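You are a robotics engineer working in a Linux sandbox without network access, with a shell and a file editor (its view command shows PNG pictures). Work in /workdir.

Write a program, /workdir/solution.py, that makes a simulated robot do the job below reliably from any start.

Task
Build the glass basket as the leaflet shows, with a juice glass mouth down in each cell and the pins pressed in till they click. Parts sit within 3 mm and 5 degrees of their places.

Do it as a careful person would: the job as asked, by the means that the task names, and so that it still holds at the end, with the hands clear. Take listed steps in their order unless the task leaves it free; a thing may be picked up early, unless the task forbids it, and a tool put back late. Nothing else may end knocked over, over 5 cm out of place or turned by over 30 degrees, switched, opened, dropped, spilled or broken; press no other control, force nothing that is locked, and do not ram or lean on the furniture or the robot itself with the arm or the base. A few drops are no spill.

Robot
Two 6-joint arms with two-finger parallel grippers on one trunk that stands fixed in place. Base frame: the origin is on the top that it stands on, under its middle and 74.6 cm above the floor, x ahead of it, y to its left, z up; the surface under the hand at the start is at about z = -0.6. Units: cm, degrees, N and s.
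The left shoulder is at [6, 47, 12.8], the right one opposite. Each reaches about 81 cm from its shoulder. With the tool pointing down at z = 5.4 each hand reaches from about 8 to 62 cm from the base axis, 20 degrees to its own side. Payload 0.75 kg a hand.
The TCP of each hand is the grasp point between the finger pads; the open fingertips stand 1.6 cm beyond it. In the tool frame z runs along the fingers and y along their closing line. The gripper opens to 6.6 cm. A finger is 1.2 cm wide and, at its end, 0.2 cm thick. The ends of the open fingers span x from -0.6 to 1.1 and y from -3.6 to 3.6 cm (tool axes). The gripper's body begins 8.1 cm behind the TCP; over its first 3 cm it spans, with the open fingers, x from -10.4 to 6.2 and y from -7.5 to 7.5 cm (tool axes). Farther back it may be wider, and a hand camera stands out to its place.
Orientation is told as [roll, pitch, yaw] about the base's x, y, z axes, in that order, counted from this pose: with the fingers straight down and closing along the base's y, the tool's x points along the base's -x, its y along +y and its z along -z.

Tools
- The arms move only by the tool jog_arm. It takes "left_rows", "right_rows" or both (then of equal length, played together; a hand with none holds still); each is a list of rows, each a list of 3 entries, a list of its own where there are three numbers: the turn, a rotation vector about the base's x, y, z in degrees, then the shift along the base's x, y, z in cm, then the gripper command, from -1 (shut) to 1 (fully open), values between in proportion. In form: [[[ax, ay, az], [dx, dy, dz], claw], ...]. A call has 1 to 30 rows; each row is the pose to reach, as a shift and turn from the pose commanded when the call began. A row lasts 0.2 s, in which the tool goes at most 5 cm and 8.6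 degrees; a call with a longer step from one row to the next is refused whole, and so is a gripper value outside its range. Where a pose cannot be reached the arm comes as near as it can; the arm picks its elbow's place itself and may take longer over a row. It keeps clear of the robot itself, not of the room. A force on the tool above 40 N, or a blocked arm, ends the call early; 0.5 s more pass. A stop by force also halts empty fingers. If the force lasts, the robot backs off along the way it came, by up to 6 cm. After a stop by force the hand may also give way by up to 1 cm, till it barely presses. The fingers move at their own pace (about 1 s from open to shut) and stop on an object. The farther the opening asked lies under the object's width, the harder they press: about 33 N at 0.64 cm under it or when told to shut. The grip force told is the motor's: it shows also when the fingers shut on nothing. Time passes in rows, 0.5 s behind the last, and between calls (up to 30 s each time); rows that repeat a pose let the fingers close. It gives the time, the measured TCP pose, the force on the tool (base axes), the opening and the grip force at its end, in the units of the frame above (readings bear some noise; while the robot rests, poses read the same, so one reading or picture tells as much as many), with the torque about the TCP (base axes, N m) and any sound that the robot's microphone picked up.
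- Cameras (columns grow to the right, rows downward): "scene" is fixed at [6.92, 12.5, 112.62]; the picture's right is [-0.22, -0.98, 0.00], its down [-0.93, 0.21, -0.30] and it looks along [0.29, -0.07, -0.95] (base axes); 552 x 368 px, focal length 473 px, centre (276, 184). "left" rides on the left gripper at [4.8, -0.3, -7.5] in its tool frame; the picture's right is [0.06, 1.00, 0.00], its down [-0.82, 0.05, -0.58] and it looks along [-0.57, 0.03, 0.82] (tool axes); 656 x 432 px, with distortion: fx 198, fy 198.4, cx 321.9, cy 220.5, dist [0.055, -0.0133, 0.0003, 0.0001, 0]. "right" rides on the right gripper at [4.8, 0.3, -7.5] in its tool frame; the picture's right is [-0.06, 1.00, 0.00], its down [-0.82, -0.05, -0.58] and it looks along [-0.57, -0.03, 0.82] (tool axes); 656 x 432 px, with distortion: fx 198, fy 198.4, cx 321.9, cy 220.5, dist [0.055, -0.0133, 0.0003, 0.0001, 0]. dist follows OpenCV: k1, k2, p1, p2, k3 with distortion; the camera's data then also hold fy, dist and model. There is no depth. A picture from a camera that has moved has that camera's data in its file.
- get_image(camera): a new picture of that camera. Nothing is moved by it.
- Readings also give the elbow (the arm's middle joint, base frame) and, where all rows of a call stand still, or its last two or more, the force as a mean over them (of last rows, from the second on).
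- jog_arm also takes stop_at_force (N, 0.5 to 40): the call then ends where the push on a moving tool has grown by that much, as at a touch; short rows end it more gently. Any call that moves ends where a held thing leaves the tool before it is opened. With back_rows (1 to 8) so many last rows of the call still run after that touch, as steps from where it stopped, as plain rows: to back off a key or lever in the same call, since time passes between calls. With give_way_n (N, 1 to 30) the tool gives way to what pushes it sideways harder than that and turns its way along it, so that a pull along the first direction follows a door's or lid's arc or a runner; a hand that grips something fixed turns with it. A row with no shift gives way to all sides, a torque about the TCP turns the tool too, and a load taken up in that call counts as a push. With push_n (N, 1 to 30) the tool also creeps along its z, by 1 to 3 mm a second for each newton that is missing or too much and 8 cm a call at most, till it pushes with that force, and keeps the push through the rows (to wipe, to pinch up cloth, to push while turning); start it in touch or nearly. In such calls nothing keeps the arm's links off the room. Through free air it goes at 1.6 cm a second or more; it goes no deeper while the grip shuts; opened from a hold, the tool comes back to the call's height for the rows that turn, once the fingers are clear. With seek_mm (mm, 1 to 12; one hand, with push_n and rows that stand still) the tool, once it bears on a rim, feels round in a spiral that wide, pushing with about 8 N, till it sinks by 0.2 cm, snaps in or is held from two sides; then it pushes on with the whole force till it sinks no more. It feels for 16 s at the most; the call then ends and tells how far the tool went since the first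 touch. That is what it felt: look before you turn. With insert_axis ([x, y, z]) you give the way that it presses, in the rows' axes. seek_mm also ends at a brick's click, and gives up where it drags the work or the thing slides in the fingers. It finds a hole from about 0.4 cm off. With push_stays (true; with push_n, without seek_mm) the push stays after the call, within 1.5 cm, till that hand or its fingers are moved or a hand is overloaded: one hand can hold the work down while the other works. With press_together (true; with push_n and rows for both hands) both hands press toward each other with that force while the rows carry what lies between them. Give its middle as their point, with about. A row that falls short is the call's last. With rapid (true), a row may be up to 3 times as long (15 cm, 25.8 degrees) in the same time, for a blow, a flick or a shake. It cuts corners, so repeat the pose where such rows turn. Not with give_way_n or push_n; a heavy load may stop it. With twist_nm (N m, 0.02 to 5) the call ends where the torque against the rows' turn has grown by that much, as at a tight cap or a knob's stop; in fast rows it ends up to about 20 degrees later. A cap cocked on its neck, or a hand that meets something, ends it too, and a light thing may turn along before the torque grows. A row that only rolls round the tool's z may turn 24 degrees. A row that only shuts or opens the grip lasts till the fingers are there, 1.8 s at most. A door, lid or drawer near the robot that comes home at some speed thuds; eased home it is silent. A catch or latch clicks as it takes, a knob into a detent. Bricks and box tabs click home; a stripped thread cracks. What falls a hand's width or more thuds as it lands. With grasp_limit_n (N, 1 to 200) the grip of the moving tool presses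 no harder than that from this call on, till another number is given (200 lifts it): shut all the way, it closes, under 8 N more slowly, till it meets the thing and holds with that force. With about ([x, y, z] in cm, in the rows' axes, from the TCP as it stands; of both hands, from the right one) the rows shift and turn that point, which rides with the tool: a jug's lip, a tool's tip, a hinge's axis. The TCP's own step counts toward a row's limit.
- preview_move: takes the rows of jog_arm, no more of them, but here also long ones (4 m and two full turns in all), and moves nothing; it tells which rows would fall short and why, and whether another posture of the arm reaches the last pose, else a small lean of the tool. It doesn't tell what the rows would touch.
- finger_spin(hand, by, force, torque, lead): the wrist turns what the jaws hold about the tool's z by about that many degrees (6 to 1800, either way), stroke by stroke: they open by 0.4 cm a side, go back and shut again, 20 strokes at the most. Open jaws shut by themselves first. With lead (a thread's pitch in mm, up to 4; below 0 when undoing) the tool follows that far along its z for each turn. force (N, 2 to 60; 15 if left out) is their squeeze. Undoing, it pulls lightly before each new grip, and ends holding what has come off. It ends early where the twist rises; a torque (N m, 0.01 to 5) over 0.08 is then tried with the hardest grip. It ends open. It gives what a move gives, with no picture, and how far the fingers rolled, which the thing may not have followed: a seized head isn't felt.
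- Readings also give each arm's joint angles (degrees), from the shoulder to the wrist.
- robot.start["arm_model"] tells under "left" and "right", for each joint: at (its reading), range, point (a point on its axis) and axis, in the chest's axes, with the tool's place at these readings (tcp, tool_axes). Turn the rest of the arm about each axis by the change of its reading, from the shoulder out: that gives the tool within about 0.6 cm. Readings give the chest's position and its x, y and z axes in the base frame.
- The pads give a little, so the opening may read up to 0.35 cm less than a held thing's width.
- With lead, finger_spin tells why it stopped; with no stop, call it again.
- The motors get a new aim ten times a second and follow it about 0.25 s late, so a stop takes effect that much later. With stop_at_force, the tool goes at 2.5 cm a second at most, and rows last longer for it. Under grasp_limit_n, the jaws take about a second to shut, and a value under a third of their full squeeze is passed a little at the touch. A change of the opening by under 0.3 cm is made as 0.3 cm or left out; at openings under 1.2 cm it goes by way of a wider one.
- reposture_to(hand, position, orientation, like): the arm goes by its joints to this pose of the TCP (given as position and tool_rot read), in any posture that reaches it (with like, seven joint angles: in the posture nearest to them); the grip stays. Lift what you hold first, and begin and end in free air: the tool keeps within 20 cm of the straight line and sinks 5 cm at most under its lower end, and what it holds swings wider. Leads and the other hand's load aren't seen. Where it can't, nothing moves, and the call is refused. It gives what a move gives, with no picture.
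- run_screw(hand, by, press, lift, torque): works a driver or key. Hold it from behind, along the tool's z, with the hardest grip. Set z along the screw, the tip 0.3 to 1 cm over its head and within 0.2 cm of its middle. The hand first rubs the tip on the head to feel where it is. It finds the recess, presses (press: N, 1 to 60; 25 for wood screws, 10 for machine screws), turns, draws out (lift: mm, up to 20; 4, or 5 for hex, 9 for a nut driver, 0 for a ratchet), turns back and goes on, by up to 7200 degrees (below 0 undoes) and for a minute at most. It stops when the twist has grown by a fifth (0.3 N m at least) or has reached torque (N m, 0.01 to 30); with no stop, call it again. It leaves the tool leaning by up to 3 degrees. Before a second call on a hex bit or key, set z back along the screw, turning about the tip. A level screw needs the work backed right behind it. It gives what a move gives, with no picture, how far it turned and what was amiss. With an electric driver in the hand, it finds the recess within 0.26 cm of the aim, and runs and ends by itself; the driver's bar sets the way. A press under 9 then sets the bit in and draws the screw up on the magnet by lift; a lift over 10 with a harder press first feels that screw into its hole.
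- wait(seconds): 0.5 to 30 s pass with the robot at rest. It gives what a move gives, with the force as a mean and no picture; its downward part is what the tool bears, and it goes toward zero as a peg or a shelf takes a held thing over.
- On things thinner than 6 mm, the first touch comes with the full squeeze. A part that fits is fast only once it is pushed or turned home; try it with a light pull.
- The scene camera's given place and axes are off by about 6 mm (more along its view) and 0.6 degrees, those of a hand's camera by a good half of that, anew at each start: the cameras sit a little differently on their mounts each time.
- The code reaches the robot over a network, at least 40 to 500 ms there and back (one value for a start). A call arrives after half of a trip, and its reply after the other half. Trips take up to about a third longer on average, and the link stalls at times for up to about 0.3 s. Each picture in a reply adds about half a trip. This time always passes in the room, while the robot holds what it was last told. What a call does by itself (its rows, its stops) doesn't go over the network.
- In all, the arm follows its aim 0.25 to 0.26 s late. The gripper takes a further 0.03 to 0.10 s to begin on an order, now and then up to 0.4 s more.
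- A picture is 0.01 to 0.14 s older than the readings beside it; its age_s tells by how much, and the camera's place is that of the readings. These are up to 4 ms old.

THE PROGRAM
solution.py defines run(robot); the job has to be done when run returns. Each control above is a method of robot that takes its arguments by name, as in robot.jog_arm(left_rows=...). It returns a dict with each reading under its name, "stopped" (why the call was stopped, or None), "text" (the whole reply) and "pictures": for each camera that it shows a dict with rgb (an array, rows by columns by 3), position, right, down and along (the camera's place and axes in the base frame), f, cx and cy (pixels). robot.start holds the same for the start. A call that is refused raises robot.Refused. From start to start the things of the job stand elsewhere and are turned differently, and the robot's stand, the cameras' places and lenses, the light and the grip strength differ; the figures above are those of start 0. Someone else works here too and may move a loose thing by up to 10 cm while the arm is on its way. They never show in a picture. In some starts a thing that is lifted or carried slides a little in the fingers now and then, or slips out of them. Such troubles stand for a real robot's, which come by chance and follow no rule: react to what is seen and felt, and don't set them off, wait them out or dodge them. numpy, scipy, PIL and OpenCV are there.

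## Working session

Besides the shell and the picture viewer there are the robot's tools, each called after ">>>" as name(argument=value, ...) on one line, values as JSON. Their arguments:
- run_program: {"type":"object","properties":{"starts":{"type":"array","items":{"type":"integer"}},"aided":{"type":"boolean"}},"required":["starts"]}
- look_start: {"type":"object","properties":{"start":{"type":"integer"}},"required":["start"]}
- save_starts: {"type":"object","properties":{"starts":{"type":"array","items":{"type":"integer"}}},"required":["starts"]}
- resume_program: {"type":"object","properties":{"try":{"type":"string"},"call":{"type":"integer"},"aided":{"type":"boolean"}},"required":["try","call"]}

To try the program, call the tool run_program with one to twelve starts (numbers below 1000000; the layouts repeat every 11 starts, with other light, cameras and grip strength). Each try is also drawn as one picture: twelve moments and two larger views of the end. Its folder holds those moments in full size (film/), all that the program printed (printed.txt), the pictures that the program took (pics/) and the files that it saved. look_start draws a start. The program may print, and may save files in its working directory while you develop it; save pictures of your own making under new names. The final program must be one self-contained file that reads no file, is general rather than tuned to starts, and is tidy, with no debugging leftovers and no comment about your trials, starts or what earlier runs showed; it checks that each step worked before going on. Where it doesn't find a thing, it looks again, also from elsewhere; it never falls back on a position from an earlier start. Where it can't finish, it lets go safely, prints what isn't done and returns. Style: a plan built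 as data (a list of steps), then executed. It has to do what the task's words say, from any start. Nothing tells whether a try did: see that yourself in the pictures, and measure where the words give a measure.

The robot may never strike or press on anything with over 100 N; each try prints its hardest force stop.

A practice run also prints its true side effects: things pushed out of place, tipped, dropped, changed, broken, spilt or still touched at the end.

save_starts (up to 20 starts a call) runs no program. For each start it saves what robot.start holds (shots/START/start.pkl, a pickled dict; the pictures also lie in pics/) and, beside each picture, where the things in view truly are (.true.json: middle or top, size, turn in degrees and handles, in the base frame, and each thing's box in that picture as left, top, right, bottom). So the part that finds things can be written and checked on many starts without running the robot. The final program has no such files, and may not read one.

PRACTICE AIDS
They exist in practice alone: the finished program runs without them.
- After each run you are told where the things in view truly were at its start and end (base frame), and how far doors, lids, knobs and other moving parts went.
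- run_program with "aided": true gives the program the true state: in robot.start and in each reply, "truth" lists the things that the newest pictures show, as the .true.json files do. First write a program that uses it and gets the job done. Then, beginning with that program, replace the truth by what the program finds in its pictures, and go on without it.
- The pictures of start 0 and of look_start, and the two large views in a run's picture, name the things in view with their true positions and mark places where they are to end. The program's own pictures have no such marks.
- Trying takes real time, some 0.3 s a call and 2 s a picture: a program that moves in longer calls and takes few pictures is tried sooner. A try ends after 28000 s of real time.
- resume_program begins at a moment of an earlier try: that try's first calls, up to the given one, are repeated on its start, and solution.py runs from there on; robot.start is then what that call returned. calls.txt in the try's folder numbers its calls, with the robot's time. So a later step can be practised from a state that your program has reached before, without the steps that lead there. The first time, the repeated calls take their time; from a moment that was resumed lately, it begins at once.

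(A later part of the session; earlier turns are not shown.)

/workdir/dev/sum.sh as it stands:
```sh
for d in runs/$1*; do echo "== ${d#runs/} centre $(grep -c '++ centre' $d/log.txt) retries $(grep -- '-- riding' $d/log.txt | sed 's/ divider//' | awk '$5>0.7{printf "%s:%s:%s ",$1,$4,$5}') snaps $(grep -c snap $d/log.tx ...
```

>>> run_program(starts=[125,23,24,25,26,28,29,32])

```text
start 125: the program ran to its end; ended at 1397 s after 837 calls; force stops 0; side effects: none; picture: runs/020_start125/film.png
truly, at the start (base frame, cm): 
truly, at the end (base frame, cm): glass basket middle [24.0, 7.3, 2.7], turned -85.0 degrees; long divider middle [27.7, 7.6, 2.6], turned -85.0 degrees; short divider middle [24.0, 11.2, 2.6], turned 5.0 degrees; long divider middle [21.0, 7.0, 2.6], turned -85.0 degrees; short divider middle [24.6, 3.4, 2.6], turned 5.0 degrees; juice glass middle [30.4, 15.6, 4.4], turned -32.0 degrees; juice glass middle [23.7, 14.9, 4.4], turned -69.0 degrees; juice glass middle [17.2, 14.3, 4.4], turned 134.0 degrees; juice glass middle [31.0, 7.8, 4.4], turned 69.0 degrees; juice glass middle [25.0, -0.1, 4.4], turned 86.0 degrees; juice glass middle [18.2, -1.1, 4.4], turned 93.0 degrees; juice glass middle [24.4, 7.5, 4.4], turned 102.0 degrees; juice glass middle [18.0, 6.9, 4.4], turned 72.0 degrees; juice glass middle [31.6, 0.2, 4.4], turned 101.0 degrees; basket extender middle [24.4, 7.3, 7.9], turned -85.0 degrees; basket tag middle [12.5, 6.3, 3.7], turned -85.0 degrees
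built 25 / 25 troubles 2 284 stopped in row 12 (right hand): the held thing left the tool; the commanded pose is no

start 23: the program ran to its end; ended at 1199 s after 773 calls; force stops 0; side effects: none; picture: runs/020_start23/film.png
truly, at the start (base frame, cm): 
truly, at the end (base frame, cm): glass basket middle [33.8, 5.6, 2.5], turned -80.0 degrees; long divider middle [37.4, 6.2, 2.4], turned -81.0 degrees; short divider middle [33.5, 9.5, 2.4], turned -170.0 degrees; long divider middle [30.8, 5.1, 2.4], turned -80.0 degrees; short divider middle [34.8, 1.9, 2.4], turned 10.0 degrees; juice glass middle [26.4, 11.9, 4.2], turned -79.0 degrees; juice glass middle [32.8, 13.1, 4.2], turned -108.0 degrees; juice glass middle [39.5, 14.3, 4.2], turned -95.0 degrees; juice glass middle [34.2, 5.8, 4.2], turned 126.0 degrees; juice glass middle [35.4, -1.8, 4.2], turned 127.0 degrees; juice glass middle [28.9, -3.0, 4.2], turned 126.0 degrees; juice glass middle [40.9, 6.7, 4.2], turned 125.0 degrees; juice glass middle [27.8, 4.5, 4.2], turned 112.0 degrees; juice glass middle [41.9, -0.6, 4.2], turned 121.0 degrees; basket extender middle [34.2, 5.6, 7.7], turned 100.0 degrees; basket tag middle [22.6, 3.7, 3.5], turned -80.0 degrees
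built 25 / 25 troubles 0

start 24: the program ran to its end; ended at 1526 s after 768 calls; force stops 1, the hardest at 42 N; side effects: none; picture: runs/020_start24/film.png
truly, at the start (base frame, cm): 
truly, at the end (base frame, cm): glass basket middle [33.3, -1.8, 3.1], turned -101.0 degrees; long divider middle [37.0, -2.6, 3.0], turned -101.0 degrees; short divider middle [34.4, 1.8, 3.0], turned 169.0 degrees; long divider middle [30.4, -1.3, 3.0], turned -101.0 degrees; short divider middle [33.0, -5.7, 3.0], turned 169.0 degrees; juice glass middle [42.0, 4.8, 4.8], turned -68.0 degrees; juice glass middle [35.2, 5.9, 4.8], turned -98.0 degrees; juice glass middle [28.7, 6.9, 4.8], turned -129.0 degrees; juice glass middle [40.7, -2.5, 4.8], turned 65.0 degrees; juice glass middle [33.9, -1.4, 4.8], turned 109.0 degrees; juice glass middle [25.9, -8.0, 4.8], turned 110.0 degrees; juice glass middle [27.3, -0.4, 4.8], turned 80.0 degrees; juice glass middle [32.7, -8.9, 4.8], turned 109.0 degrees; juice glass middle [39.2, -10.1, 4.8], turned 109.0 degrees; basket extender middle [33.7, -1.8, 8.3], turned -101.0 degrees; basket tag middle [51.3, -30.1, 3.1], turned -96.0 degrees
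built 20 / 25 troubles 5 764 stopped in row 9 (right hand): the force on the tool passed its limit at 42 N (the rea

start 25: the program ran to its end; ended at 1350 s after 875 calls; force stops 0; side effects: none; picture: runs/020_start25/film.png
truly, at the start (base frame, cm): 
truly, at the end (base frame, cm): glass basket middle [27.8, 7.8, 3.1], turned -92.0 degrees; long divider middle [31.5, 7.7, 3.0], turned -92.0 degrees; short divider middle [28.4, 11.7, 3.0], turned -2.0 degrees; long divider middle [24.8, 8.0, 3.0], turned -92.0 degrees; short divider middle [28.0, 4.0, 3.0], turned -2.0 degrees; juice glass middle [35.1, 15.2, 4.8], turned -47.0 degrees; juice glass middle [28.6, 15.3, 4.8], turned -91.0 degrees; juice glass middle [21.8, 15.5, 4.8], turned -78.0 degrees; juice glass middle [35.1, 7.6, 4.8], turned 163.0 degrees; juice glass middle [28.0, 0.2, 4.8], turned 101.0 degrees; juice glass middle [21.3, 0.5, 4.8], turned 77.0 degrees; juice glass middle [21.7, 8.2, 4.8], turned 103.0 degrees; juice glass middle [34.6, 0.1, 4.8], turned 73.0 degrees; juice glass middle [28.2, 7.8, 4.8], turned 132.0 degrees; basket extender middle [28.2, 7.8, 8.3], turned -92.0 degrees; basket tag middle [16.3, 8.2, 4.1], turned -93.0 degrees
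built 25 / 25 troubles 0

start 26: the program ran to its end; ended at 1617 s after 819 calls; force stops 0; side effects: none; picture: runs/020_start26/film.png
truly, at the start (base frame, cm): 
truly, at the end (base frame, cm): glass basket middle [24.0, 7.2, 2.7], turned -85.0 degrees; long divider middle [27.8, 7.5, 2.6], turned -86.0 degrees; short divider middle [24.2, 11.1, 2.6], turned 4.0 degrees; long divider middle [21.1, 7.0, 2.6], turned -86.0 degrees; short divider middle [24.8, 3.5, 2.6], turned 5.0 degrees; juice glass middle [30.5, 15.3, 4.4], turned -34.0 degrees; juice glass middle [23.6, 14.8, 4.4], turned -101.0 degrees; juice glass middle [17.3, 14.2, 4.4], turned -49.0 degrees; juice glass middle [31.3, 7.9, 4.4], turned 72.0 degrees; juice glass middle [25.0, -0.1, 4.4], turned 86.0 degrees; juice glass middle [18.4, -0.9, 4.4], turned 88.0 degrees; juice glass middle [24.5, 7.5, 4.4], turned 103.0 degrees; juice glass middle [17.8, 6.7, 4.4], turned 87.0 degrees; juice glass middle [31.8, 0.3, 4.4], turned 102.0 degrees; basket extender middle [24.5, 7.2, 7.9], turned -85.0 degrees; basket tag middle [12.6, 6.3, 3.7], turned -85.0 degrees
built 25 / 25 troubles 1 207 the glass is not where it was

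start 28: the program ran to its end; ended at 1181 s after 666 calls; force stops 0; side effects: none; picture: runs/020_start28/film.png
truly, at the start (base frame, cm): 
truly, at the end (base frame, cm): glass basket middle [29.1, 1.9, 2.6], turned -85.0 degrees; long divider middle [32.8, 2.2, 2.5], turned -85.0 degrees; short divider middle [29.2, 5.7, 2.5], turned 5.0 degrees; long divider middle [26.2, 1.6, 2.5], turned -85.0 degrees; short divider middle [29.9, -1.9, 2.5], turned 5.0 degrees; juice glass middle [22.4, 9.8, 4.3], turned -74.0 degrees; juice glass middle [35.5, 11.0, 4.3], turned -87.0 degrees; juice glass middle [29.0, 10.3, 4.3], turned -121.0 degrees; juice glass middle [23.1, 2.2, 4.3], turned 97.0 degrees; juice glass middle [29.6, 2.8, 4.3], turned 128.0 degrees; juice glass middle [36.9, -4.6, 4.3], turned 128.0 degrees; juice glass middle [23.8, -5.3, 4.3], turned -56.0 degrees; juice glass middle [30.2, -4.8, 4.3], turned 128.0 degrees; juice glass middle [36.4, 3.2, 4.3], turned 109.0 degrees; basket extender middle [29.4, 2.6, 8.2], turned -86.0 degrees; basket tag middle [55.6, -23.3, 2.6], turned -86.0 degrees
built 14 / 25 troubles 7 665 the basket is not to be seen

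start 29: the program ran to its end; ended at 1398 s after 798 calls; force stops 0; side effects: none; picture: runs/020_start29/film.png
truly, at the start (base frame, cm): 
truly, at the end (base frame, cm): glass basket middle [32.2, 5.8, 2.7], turned -103.0 degrees; long divider middle [35.8, 5.0, 2.6], turned -103.0 degrees; short divider middle [33.4, 9.4, 2.6], turned -13.0 degrees; long divider middle [29.3, 6.4, 2.6], turned -102.0 degrees; short divider middle [31.7, 2.0, 2.6], turned 167.0 degrees; juice glass middle [40.7, 11.6, 4.4], turned -76.0 degrees; juice glass middle [34.4, 13.1, 4.4], turned -76.0 degrees; juice glass middle [27.8, 14.6, 4.4], turned -102.0 degrees; juice glass middle [37.5, -3.2, 4.4], turned 65.0 degrees; juice glass middle [32.5, 5.6, 4.4], turned 109.0 degrees; juice glass middle [24.4, -0.2, 4.4], turned 95.0 degrees; juice glass middle [39.1, 4.4, 4.4], turned 64.0 degrees; juice glass middle [26.3, 7.1, 4.4], turned 95.0 degrees; juice glass middle [30.9, -1.5, 4.4], turned 110.0 degrees; basket extender middle [32.6, 5.7, 7.9], turned -103.0 degrees; basket tag middle [21.0, 8.3, 3.7], turned -103.0 degrees
built 25 / 25 troubles 1 269 stopped in row 5 (right hand): the held thing left the tool; the commanded pose is now

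start 32: the program ran to its end; ended at 1501 s after 845 calls; force stops 0; side effects: none; picture: runs/020_start32/film.png
truly, at the start (base frame, cm): 
truly, at the end (base frame, cm): glass basket middle [33.8, 3.3, 2.8], turned -89.0 degrees; long divider middle [37.6, 3.3, 2.7], turned -89.0 degrees; short divider middle [34.2, 7.2, 2.7], turned 1.0 degrees; long divider middle [30.9, 3.2, 2.7], turned -89.0 degrees; short divider middle [34.3, -0.5, 2.7], turned -179.0 degrees; juice glass middle [41.1, 12.0, 4.5], turned -61.0 degrees; juice glass middle [34.6, 11.1, 4.5], turned -107.0 degrees; juice glass middle [27.2, 11.6, 4.5], turned -104.0 degrees; juice glass middle [27.7, 4.1, 4.5], turned 70.0 degrees; juice glass middle [28.2, -4.0, 4.5], turned 83.0 degrees; juice glass middle [34.7, -3.8, 4.5], turned 113.0 degrees; juice glass middle [41.1, 4.1, 4.5], turned 71.0 degrees; juice glass middle [34.7, 4.0, 4.5], turned 113.0 degrees; juice glass middle [41.5, -4.0, 4.5], turned 119.0 degrees; basket extender middle [34.2, 3.2, 8.0], turned -89.0 degrees; basket tag middle [22.5, 3.1, 3.8], turned -89.0 degrees
built 25 / 25 troubles 0
```

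```bash
cd /workdir && sh dev/sum.sh 020 | head -80; wc -l src/*.py; ls
```

```text
== 020_start125 centre 2 retries  snaps 4
215 the glass is not where it was
284 stopped in row 12 (right hand): the held thing left the tool
== 020_start23 centre 0 retries  snaps 4
== 020_start24 centre 0 retries 68:long:0.86  snaps 2
689 the pin has not clicked home
709 the pin has not clicked home
729 the pin has not clicked home
748 the pin has not clicked home
764 stopped in row 9 (right hand): the force on the tool passed its limit at 42 N (the readings are 
== 020_start25 centre 3 retries 522:glass:0.88 525:glass:4.13 542:glass:2.35 564:glass:2.65 582:glass:3.07  snaps 4
== 020_start26 centre 4 retries  snaps 4
207 the glass is not where it was
== 020_start28 centre 1 retries  snaps 0
310 stopped in row 4 (right hand): the held thing left the tool
525 stopped in row 6 (right hand): the held thing left the tool
613 the frame does not sit right
626 the basket is not to be seen
639 the basket is not to be seen
652 the basket is not to be seen
665 the basket is not to be seen
== 020_start29 centre 1 retries 108:short:1.12  snaps 4
269 stopped in row 5 (right hand): the held thing left the tool
== 020_start32 centre 3 retries 37:long:1.38 602:frame:0.95  snaps 4
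   94 src/a_math.py
   92 src/b_shape.py
  164 src/c_parts.py
  213 src/d_vision.py
   72 src/e_belief.py
  210 src/f_arm.py
  194 src/g_scene.py
  125 src/h_moves.py
  123 src/i_steps.py
  128 src/j_hunt.py
  302 src/k_handling.py
   64 src/l_plan.py
 1781 total
bak
dev
pics
runs
shots
solution.py
src
start0
v
```

```bash
cd /workdir && cat src/k_handling.py src/l_plan.py
```

```text
# ---------------------------------------------------------------- handling

MEETINGS = list(product(((42, 3, 26), (34, -3, 23)), (0, 40, -40), (0, 45)))  # place, swing and rise of an offered part
NUDGES = [0.11 * math.sqrt(k) * rot(137.5 * k * EZ) @ EX for k in range(12)]  # a widening spiral
HARDEST_PRESS = 33


def reach_for(scene, way, play):
    """Close in on a part, look again from near by, and shut the fingers on it."""
    hand, part, grip = way.hand, way.part, way.grip
    held = way.tool @ inv(skewed(grip)) @ grip.tool
    across = (part.pose @ held)[:3, 1]
    up = part.pose[:3, 2] if part.base in scene.hands else unit(EZ - across[2] * across)
    depth = min(3.4, ((apply(part.pose, part.kind.shape.points) - (part.pose @ held @ FINGERTIPS)[:3, 3]) @ up).max())
    hand.misses.append(part.pose @ way.tool)
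    travel(scene, hand, raised(part.pose @ way.tool, depth + 2.5, up))
    if part.base in scene.things:
        refresh(scene, part.base, hand)
    part.loosen(play, part.foot)
    expected = part.pose
    if part.kind is GLASS and part.base is scene.table and abs(expected[2, 2]) > 0.99:
        seen = check_glass(scene, hand, part) and lean(inv(expected) @ part.pose) < 90
    else:
        seen = scene.sight(hand, part, SURE if part.kind is FRAME else FAIR)
        part.lost = None if seen or part.base in scene.hands else expected[:3, 3]
    if not seen:
        hand.misses.pop()
        raise Trouble(f"the {part.kind.name} is not where it was")
    goal, hand.way_out = part.pose @ way.tool, up
    if part.base in scene.things:  # the fingers will right it in its seat
        goal = pose(goal[:3, 3], expected @ way.tool)
    if grip.width + grip.spare < FULL_GAP:
        hand.grip(grip.width + grip.spare)
    hand.trim(raised(goal, depth + 0.8, up), 0.2)
    if part.base is scene.table and 45 < lean(part.pose) < 135:
        hand.touch_down(goal, up)
    else:
        hand.slide(goal)
        hand.trim(goal)
    hand.grip(0)
    if not max(0.15, grip.width - 0.55) < hand.gap < min(1.5 * grip.width, grip.width + 0.35):
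        raise Trouble(f"the fingers missed the {part.kind.name}")
    if part.base not in scene.hands:
        part.home = part.base, part.local
    hand.misses.clear()
    scene.done.discard(part.built_by)
    off = gap_to(inv(hand.pose) @ goal, np.eye(4)) * (1, 0, 1, 0, 1, 0)
    part.settle(hand, moved(np.eye(4), off) @ inv(held), np.zeros(6))
    hand.load, part.built_by, part.makeshift = part, None, grip.makeshift


def let_go(hand, up=EZ):
    """Open a little, draw back till the fingers are clear, and only then open wide."""
    hand.load, hand.way_out = None, up
    hand.grip(hand.gap + 0.9)
    hand.slide(raised(hand.pose, 4.6, up))
    hand.way_out = None
    hand.grip(FULL_GAP)


def check_load(scene, hand, *watchers):
    """Find how the part sits in the fingers by now."""
    part = hand.load
    if hand.gap < 0.15:
        raise Trouble(f"the {part.kind.name} has slipped out")
    for spread in np.outer((1, 3), CLAMPED if part.kind.name in PLATES else SLIPPED):
        part.loosen(spread, hand.pose @ pose(1.1 * EZ))
        if inspect(scene, part, hand, *watchers):
            break


def fetch(scene, step):
    """Pick up the part that is easiest to bring to a place. One that sits there badly goes first."""
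    job, base = step.job, scene.the(step.job.base)
    for part in scene.loose(job.kind):
        if part.lost is not None:
            hunt(scene, part)
    misplaced = [part for part in scene.loose(job.kind) if part.base is base]
    if job.kind is GLASS and not misplaced:
        find_glasses(scene)
    parts = misplaced or (scene.all(PIN) if job.kind is PIN else scene.loose(job.kind))
    if not parts:
        raise Trouble(f"no {job.kind.name} is to be seen")
    way = choose(scene, parts, job.kind.grips, raised(base.pose @ step.place, job.drop), job.stops[0] - job.drop)
    lift = job.stops[1] + 0.6 if way.part.base is base else job.lift
    stand_by(scene, scene.other(way.hand))
    reach_for(scene, way, job.play)
    way.hand.rise(lift)
    return way.hand


def hand_over(scene, giver, step):
    """Offer a part, top first, to the other hand, which takes it as it has to be held."""
    taker, part, job = scene.other(giver), giver.load, step.job
    side, around = 1 if taker is scene.left else -1, scene.surroundings(None, part)
    grips = placings(scene, taker, part, [grip for grip in part.kind.grips if not grip.skew],
                     raised(scene.the(job.base).pose @ step.place, job.drop), job.stops[0] - job.drop)
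    offers = []
    for rank, (place, swing, rise) in enumerate(MEETINGS):
        frame = pose(np.multiply(place, (1, side, 1)), rot(swing * EZ) @ rot(side * (rise - 90) * EX))
        tools = [frame @ flat(0, 0, 0, spin) @ inv(part.local) for spin in ROUND]
        offers += [(giver.arm.strain(tool) + (giver.arm.inverse(tool)[5] / 200) ** 2 + 0.5 * bool(rank), tool) for tool in tools]
    best, offer = Way(IMPOSSIBLE), None
    for cost, tool in sorted(offers, key=lambda entry: entry[0])[:80]:
        if cost + min(grip.cost for grip in grips) + 1 < best.cost and room(giver, tool, giver.gap, around, True) > 1:
            way = picking(taker, part, grips, tool @ part.local, giver.solid(tool, giver.gap + 1).add(around))
            if cost + way.cost < best.cost:
                best, offer = way._replace(cost=cost + way.cost), tool
    if offer is None:
        raise Trouble(f"the {part.kind.name} cannot be handed over")
    travel(scene, giver, offer)
    check_load(scene, giver)
    reach_for(scene, best, OFFERED)
    let_go(giver, -giver.pose[:3, 2])
    stand_by(scene, giver)
    return taker


def set_in(scene, hand, job, place):
    """Lower the held part into its place by stages, watched by both hands; start over where it catches."""
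    part, base, other = hand.load, scene.the(job.base), scene.other(hand)
    hover, entry, *stages = job.stops
    around = scene.surroundings(None, part)
    tool = best_turn(hand, part.kind, raised(base.pose @ place, job.drop), inv(part.local), hand.gap + 0.7,
                     hover - job.drop, around)[1]
    if tool is None:
        raise Trouble(f"the hand cannot reach the place of the {part.kind.name}")
    place = inv(base.pose) @ raised(tool, -job.drop) @ part.local
    while stages[-1] < job.drop and room(hand, raised(tool, stages[-1] - job.drop), hand.gap + 0.7, around) < 0.45:
        stages[-1] += 0.5

    def goal(height):
        return base.pose @ pose(aside + nudge + height * EZ) @ place @ inv(part.local)

    def watch(base_shows=part.kind is not FRAME):
        if base_shows:
            refresh(scene, base, hand, other)
        check_load(scene, hand, other)

    def lower(top, bottom):
        for height in np.linspace(top, bottom - 0.25, 2 + int((top - bottom) / 0.9))[1:]:
            hand.slide(goal(height), 0.45, free=False)
            if gap_to(hand.pose, goal(height))[2] > 0.8:
                break
        watch()
        return riding(part, raised(base.pose @ place, bottom)) < min(1.2, 0.4 * (top - bottom))

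    aside, nudge = np.zeros((2, 3))
    travel(scene, hand, goal(hover))
    for nudge in NUDGES:
        watch(True)
        hand.way_out = EZ
        hand.trim(goal(hover), 1, inv(hand.pose) @ part.foot)
        hand.trim(goal(entry + 0.6), 0.3, inv(hand.pose) @ part.foot)
        watch()
        hand.trim(goal(entry), 0.1, inv(hand.pose) @ part.foot)
        if all(lower(*heights) for heights in pairwise([entry] + stages)):
            break
        leaning = (inv(base.pose) @ part.pose)[:3, 2] * (1, 1, 0)
        aside = aside + 0.15 * unit(leaning) * (norm(leaning) > 0.06)  # it leans away from where it caught
        hand.slide(raised(hand.pose, goal(hover)[2, 3] - hand.pose[2, 3]), 0.5)
        hand.way_out = None
    else:
        raise Trouble(f"the {part.kind.name} does not go into its place")
    part.settle(base, raised(place, job.stops[-1]), job.rest)
    let_go(hand)
    if part.kind is not FRAME:
        refresh(scene, base, hand, other)
    confirm(scene, part, hand)


def riding(part, frame):
    """By how much a part's highest-riding point is above where that pose would have it."""
    return (apply(part.pose, part.kind.shape.points) - apply(frame, part.kind.shape.points))[:, 2].max()


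def offset(part, place):
    """How far a part's middle is from where its place would have it."""
    middle = -part.kind.height / 2 * EZ
    return apply(part.local, middle) - apply(place, middle)


def centre(scene, glass, place):
    """Take hold of a glass that stands to one side of its cell and set it down in the middle."""
    basket = glass.base
    way = choose(scene, [glass], GLASS.grips, basket.pose @ place, 0)
    hand = way.hand
    stand_by(scene, scene.other(hand))
    reach_for(scene, way, NUDGED)
    goal = pose(((basket.pose @ place)[:3, 3] - glass.foot[:3, 3]) * (1, 1, 0)) @ hand.pose
    hand.trim(raised(goal, 0.5), 0.1, inv(hand.pose) @ glass.foot)
    hand.slide(raised(goal, -0.1), 0.3, free=False)
    glass.settle(basket, place, UPRIGHT)
    let_go(hand)
    refresh(scene, basket, hand, scene.other(hand))
    confirm(scene, glass, hand)


def build_in(scene, step):
    job = step.job
    hand = next((hand for hand in scene.hands if hand.load), None) or fetch(scene, step)
    part = hand.load
    if part.makeshift:
        hand = hand_over(scene, hand, step)
    set_in(scene, hand, job, step.place)
    for _ in range(2):
        if part.kind is GLASS and norm(offset(part, step.place)[:2]) > 0.25:
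            centre(scene, part, step.place)
    place, slack = raised(step.place, job.stops[-1]), 0.45 + 0.2 * job.stops[-1]
    off = offset(part, place)
    if norm(off[:2]) > 0.8 or off[2] > slack or riding(part, part.base.pose @ place) > 2 * slack or lean(part.local) > 12:
        raise Trouble(f"the {part.kind.name} does not sit right")
    part.built_by = step.label
    if part.kind is FRAME:  # from now on the basket is followed by its frame, which hides its rim
        basket = part.base
        part.put(scene.table, flat(*part.pose[:2, 3], basket.pose[2, 3] + FRAME_HEIGHT, bearing(basket.pose[:3, 0])), NUDGED)
        part.loosen((0, 0, 0.08, 0.2, 0.2, 0))
        basket.settle(part, inv(step.place), np.zeros(6))


def press_home(scene, step):
    """Press a pin down with the shut fingers till it clicks."""
    base = scene.the(step.job.base)
    pin = min(scene.all(PIN), key=lambda pin: norm((pin.pose - base.pose @ step.place)[:3, 3]))
    way = choose(scene, [pin], PRESS_GRIPS, base.pose @ step.place, 3)
    hand, other = way.hand, scene.other(way.hand)
    stand_by(scene, other)
    travel(scene, hand, raised(pin.pose @ way.tool, 4))
    refresh(scene, base, hand, other)
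    pin.loosen(step.job.rest)
    inspect(scene, pin, hand, other)
    goal, hand.way_out = pin.pose @ way.tool, EZ
    hand.grip(0)
    hand.trim(raised(goal, 0.8))
    depth, clicked = 0, False
    while not clicked and norm(hand.force) < HARDEST_PRESS and depth < 8 and goal[2, 3] - hand.pose[2, 3] < 4.5:
        reply = hand.slide(raised(goal, -depth), 0.25, free=False)
        clicked = any(sound in str(reply.get("heard")) for sound in ("click", "snap"))
        depth += 0.5 if norm(hand.force) < 22 else 0.25
    hand.slide(raised(hand.pose, 5))
    hand.way_out = None
    hand.grip(FULL_GAP)
    refresh(scene, base, hand, other)
    pin.settle(base, step.place, step.job.rest)
    confirm(scene, pin, hand)
    if offset(pin, step.place)[2] > (0.7 if clicked else 0.45):
        raise Trouble("the pin has not clicked home")


def back_off(scene):
    """After a trouble: get the fingers clear, and find out whether they still hold their parts."""
    for hand in scene.hands:
        if hand.load:
            hand.grip(0)
            if hand.gap < 0.15:
                hand.load.lost = apply(hand.load.pose, hand.load.kind.shape.points.mean(0))
                hand.load.settle(*hand.load.home, NUDGED)
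                hand.load = None
        if hand.way_out is not None and hand.load:
            hand.slide(raised(hand.pose, 6))
            hand.way_out = None
        elif hand.way_out is not None:
            let_go(hand, hand.way_out)


def recover(scene, step):
    """Back off, and find again the big things that a step needs."""
    back_off(scene)
    free = [hand for hand in scene.hands if not hand.load]
    for hand in free:
        stand_by(scene, hand)
    if step.job:
        needed = [scene.the(BASKET).root] + [part.root for part in scene.loose(step.job.kind)[:len(free) - 1]]
        for thing in needed:
            if thing.kind.name in LANDMARKS and thing.lost is None:
                hand = free[0 if thing.pose[1, 3] > 10 else -1]
                if len(free) == 2 or not scene.seek(hand, thing, FAIR):
                    find(scene, hand, thing, vital=thing.kind is not RACK)
                stand_by(scene, hand)


def put_back(scene, hand):
    """Set a held part down where it was picked up."""
    part = hand.load
    base, local = part.home
    tool = best_turn(hand, part.kind, base.pose @ local, inv(part.local), hand.gap + 0.7, 5, scene.surroundings(None, part))[1]
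    if tool is not None:
        travel(scene, hand, raised(tool, 7))
        hand.trim(raised(tool, 4))
        hand.slide(tool, 0.45, free=False)
        part.settle(base, local, NUDGED)
        let_go(hand)


def clear_hands(scene, _step=None):
    back_off(scene)
    for hand in scene.hands:
        if hand.load:
            put_back(scene, hand)
        stand_by(scene, hand)


# ---------------------------------------------------------------- the plan
# A job tells how a kind of part is built into its base:
#   play   how loosely it stands where it is picked up
#   lift   how far it has to rise to come free there
#   stops  heights over its place: to hover at, to line up at, and to check at on the way down
#   drop   from how high it may be left to slide in by itself
#   rest   how closely it is to be expected at its last stop once it is let go

Job = namedtuple("Job", "kind base play lift stops drop rest")
Step = namedtuple("Step", "label action job place", defaults=(None, None))
IN_CLIPS = (0.08, 0.2, 0.03, 0.1, 2.5, 0.4)
IN_GROOVES = (0.1, 0.1, 0.4, 1.5, 1.5, 0.5)
LONG_DIVIDERS = Job(LONG_DIVIDER, BASKET, IN_CLIPS, 3.4, (8.5, 6.5, 4.7, 0), 2, IN_GROOVES)
SHORT_DIVIDERS = Job(SHORT_DIVIDER, BASKET, IN_CLIPS, 3.4, (8.5, 6.5, 4.2, 0), 2, IN_GROOVES)
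GLASSES = Job(GLASS, BASKET, STANDING, 3, (11, 6.7, 3.8, 0), 0, UPRIGHT)
FRAMES = Job(FRAME, BASKET, NUDGED, 3, (6, 1.5, 0), 0, (0.3, 0.3, 0.3, 1.5, 1.5, 1))
PINS = Job(PIN, FRAME, (0.08, 0.08, 0.08, 1.2, 1.2, 0), 4.5, (8, 6.15, 3.2), 3.2, (0.08, 0.08, 0.6, 0.8, 0.8, 0))
TAGS = Job(TAG, BASKET, (0.1, 0.25, 0.05, 0.3, 2, 1), 3, (5, 2.8, 0), 0, (0.12, 0.12, 0.3, 1.5, 2, 1))

DIVIDER_TOP = FLOOR + DIVIDER_HEIGHT
ROWS = {"rear": 1, "middle": 0, "front": -1}
COLUMNS = {"left": 1, "centre": 0, "right": -1}
POSTS = {f"{row} {column} pin": pose(POST * (a, b, 0) + PIN_HEAD * EZ)
         for column, b in reversed(COLUMNS.items()) for row, a in ROWS.items() if a * b}
PLAN = [
    Step("find the parts", survey),
    *[Step(f"set in the {row} long divider", build_in, LONG_DIVIDERS, flat(a * GROOVE[0], 0, DIVIDER_TOP))
      for row, a in ROWS.items() if a],
    *[Step(f"set in the {column} short divider", build_in, SHORT_DIVIDERS, flat(0, b * GROOVE[1], DIVIDER_TOP, 90))
      for column, b in COLUMNS.items() if b],
    *[Step(f"stand a glass mouth down in the {row} {column} cell", build_in, GLASSES,
           pose(2 * GROOVE * (a, b, 0) + (FLOOR + GLASS_HEIGHT) * EZ))
      for column, b in COLUMNS.items() for row, a in ROWS.items()],
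    Step("put on the frame", build_in, FRAMES, pose(FRAME_HEIGHT * EZ)),
    *[Step(f"set in the {name}", build_in, PINS, place) for name, place in POSTS.items()],
    *[Step(f"press home the {name}", press_home, PINS, place) for name, place in POSTS.items()],
    Step("slide the tag into its pocket", build_in, TAGS, pose(POCKET + TAG_HEIGHT * EZ)),
    Step("take the hands clear", clear_hands),
]
ATTEMPTS = 5


def run(robot):
    scene, attempts, troubled = Scene(robot), Counter(), False
    while open_steps := [step for step in PLAN if step.label not in scene.done]:
        step = open_steps[0]
        attempts[step.label] += 1
        if attempts[step.label] > ATTEMPTS:
            with suppress(Trouble):
                clear_hands(scene)
            print("Not done:", "; ".join(step.label for step in open_steps if step.job))
            return
        try:
            if troubled:
                recover(scene, step)
            step.action(scene, step)
            scene.done.add(step.label)
            troubled = False
        except Trouble as trouble:
            print(f"Trouble with '{step.label}': {trouble}")
            troubled = True
    print("The basket is built.")
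```

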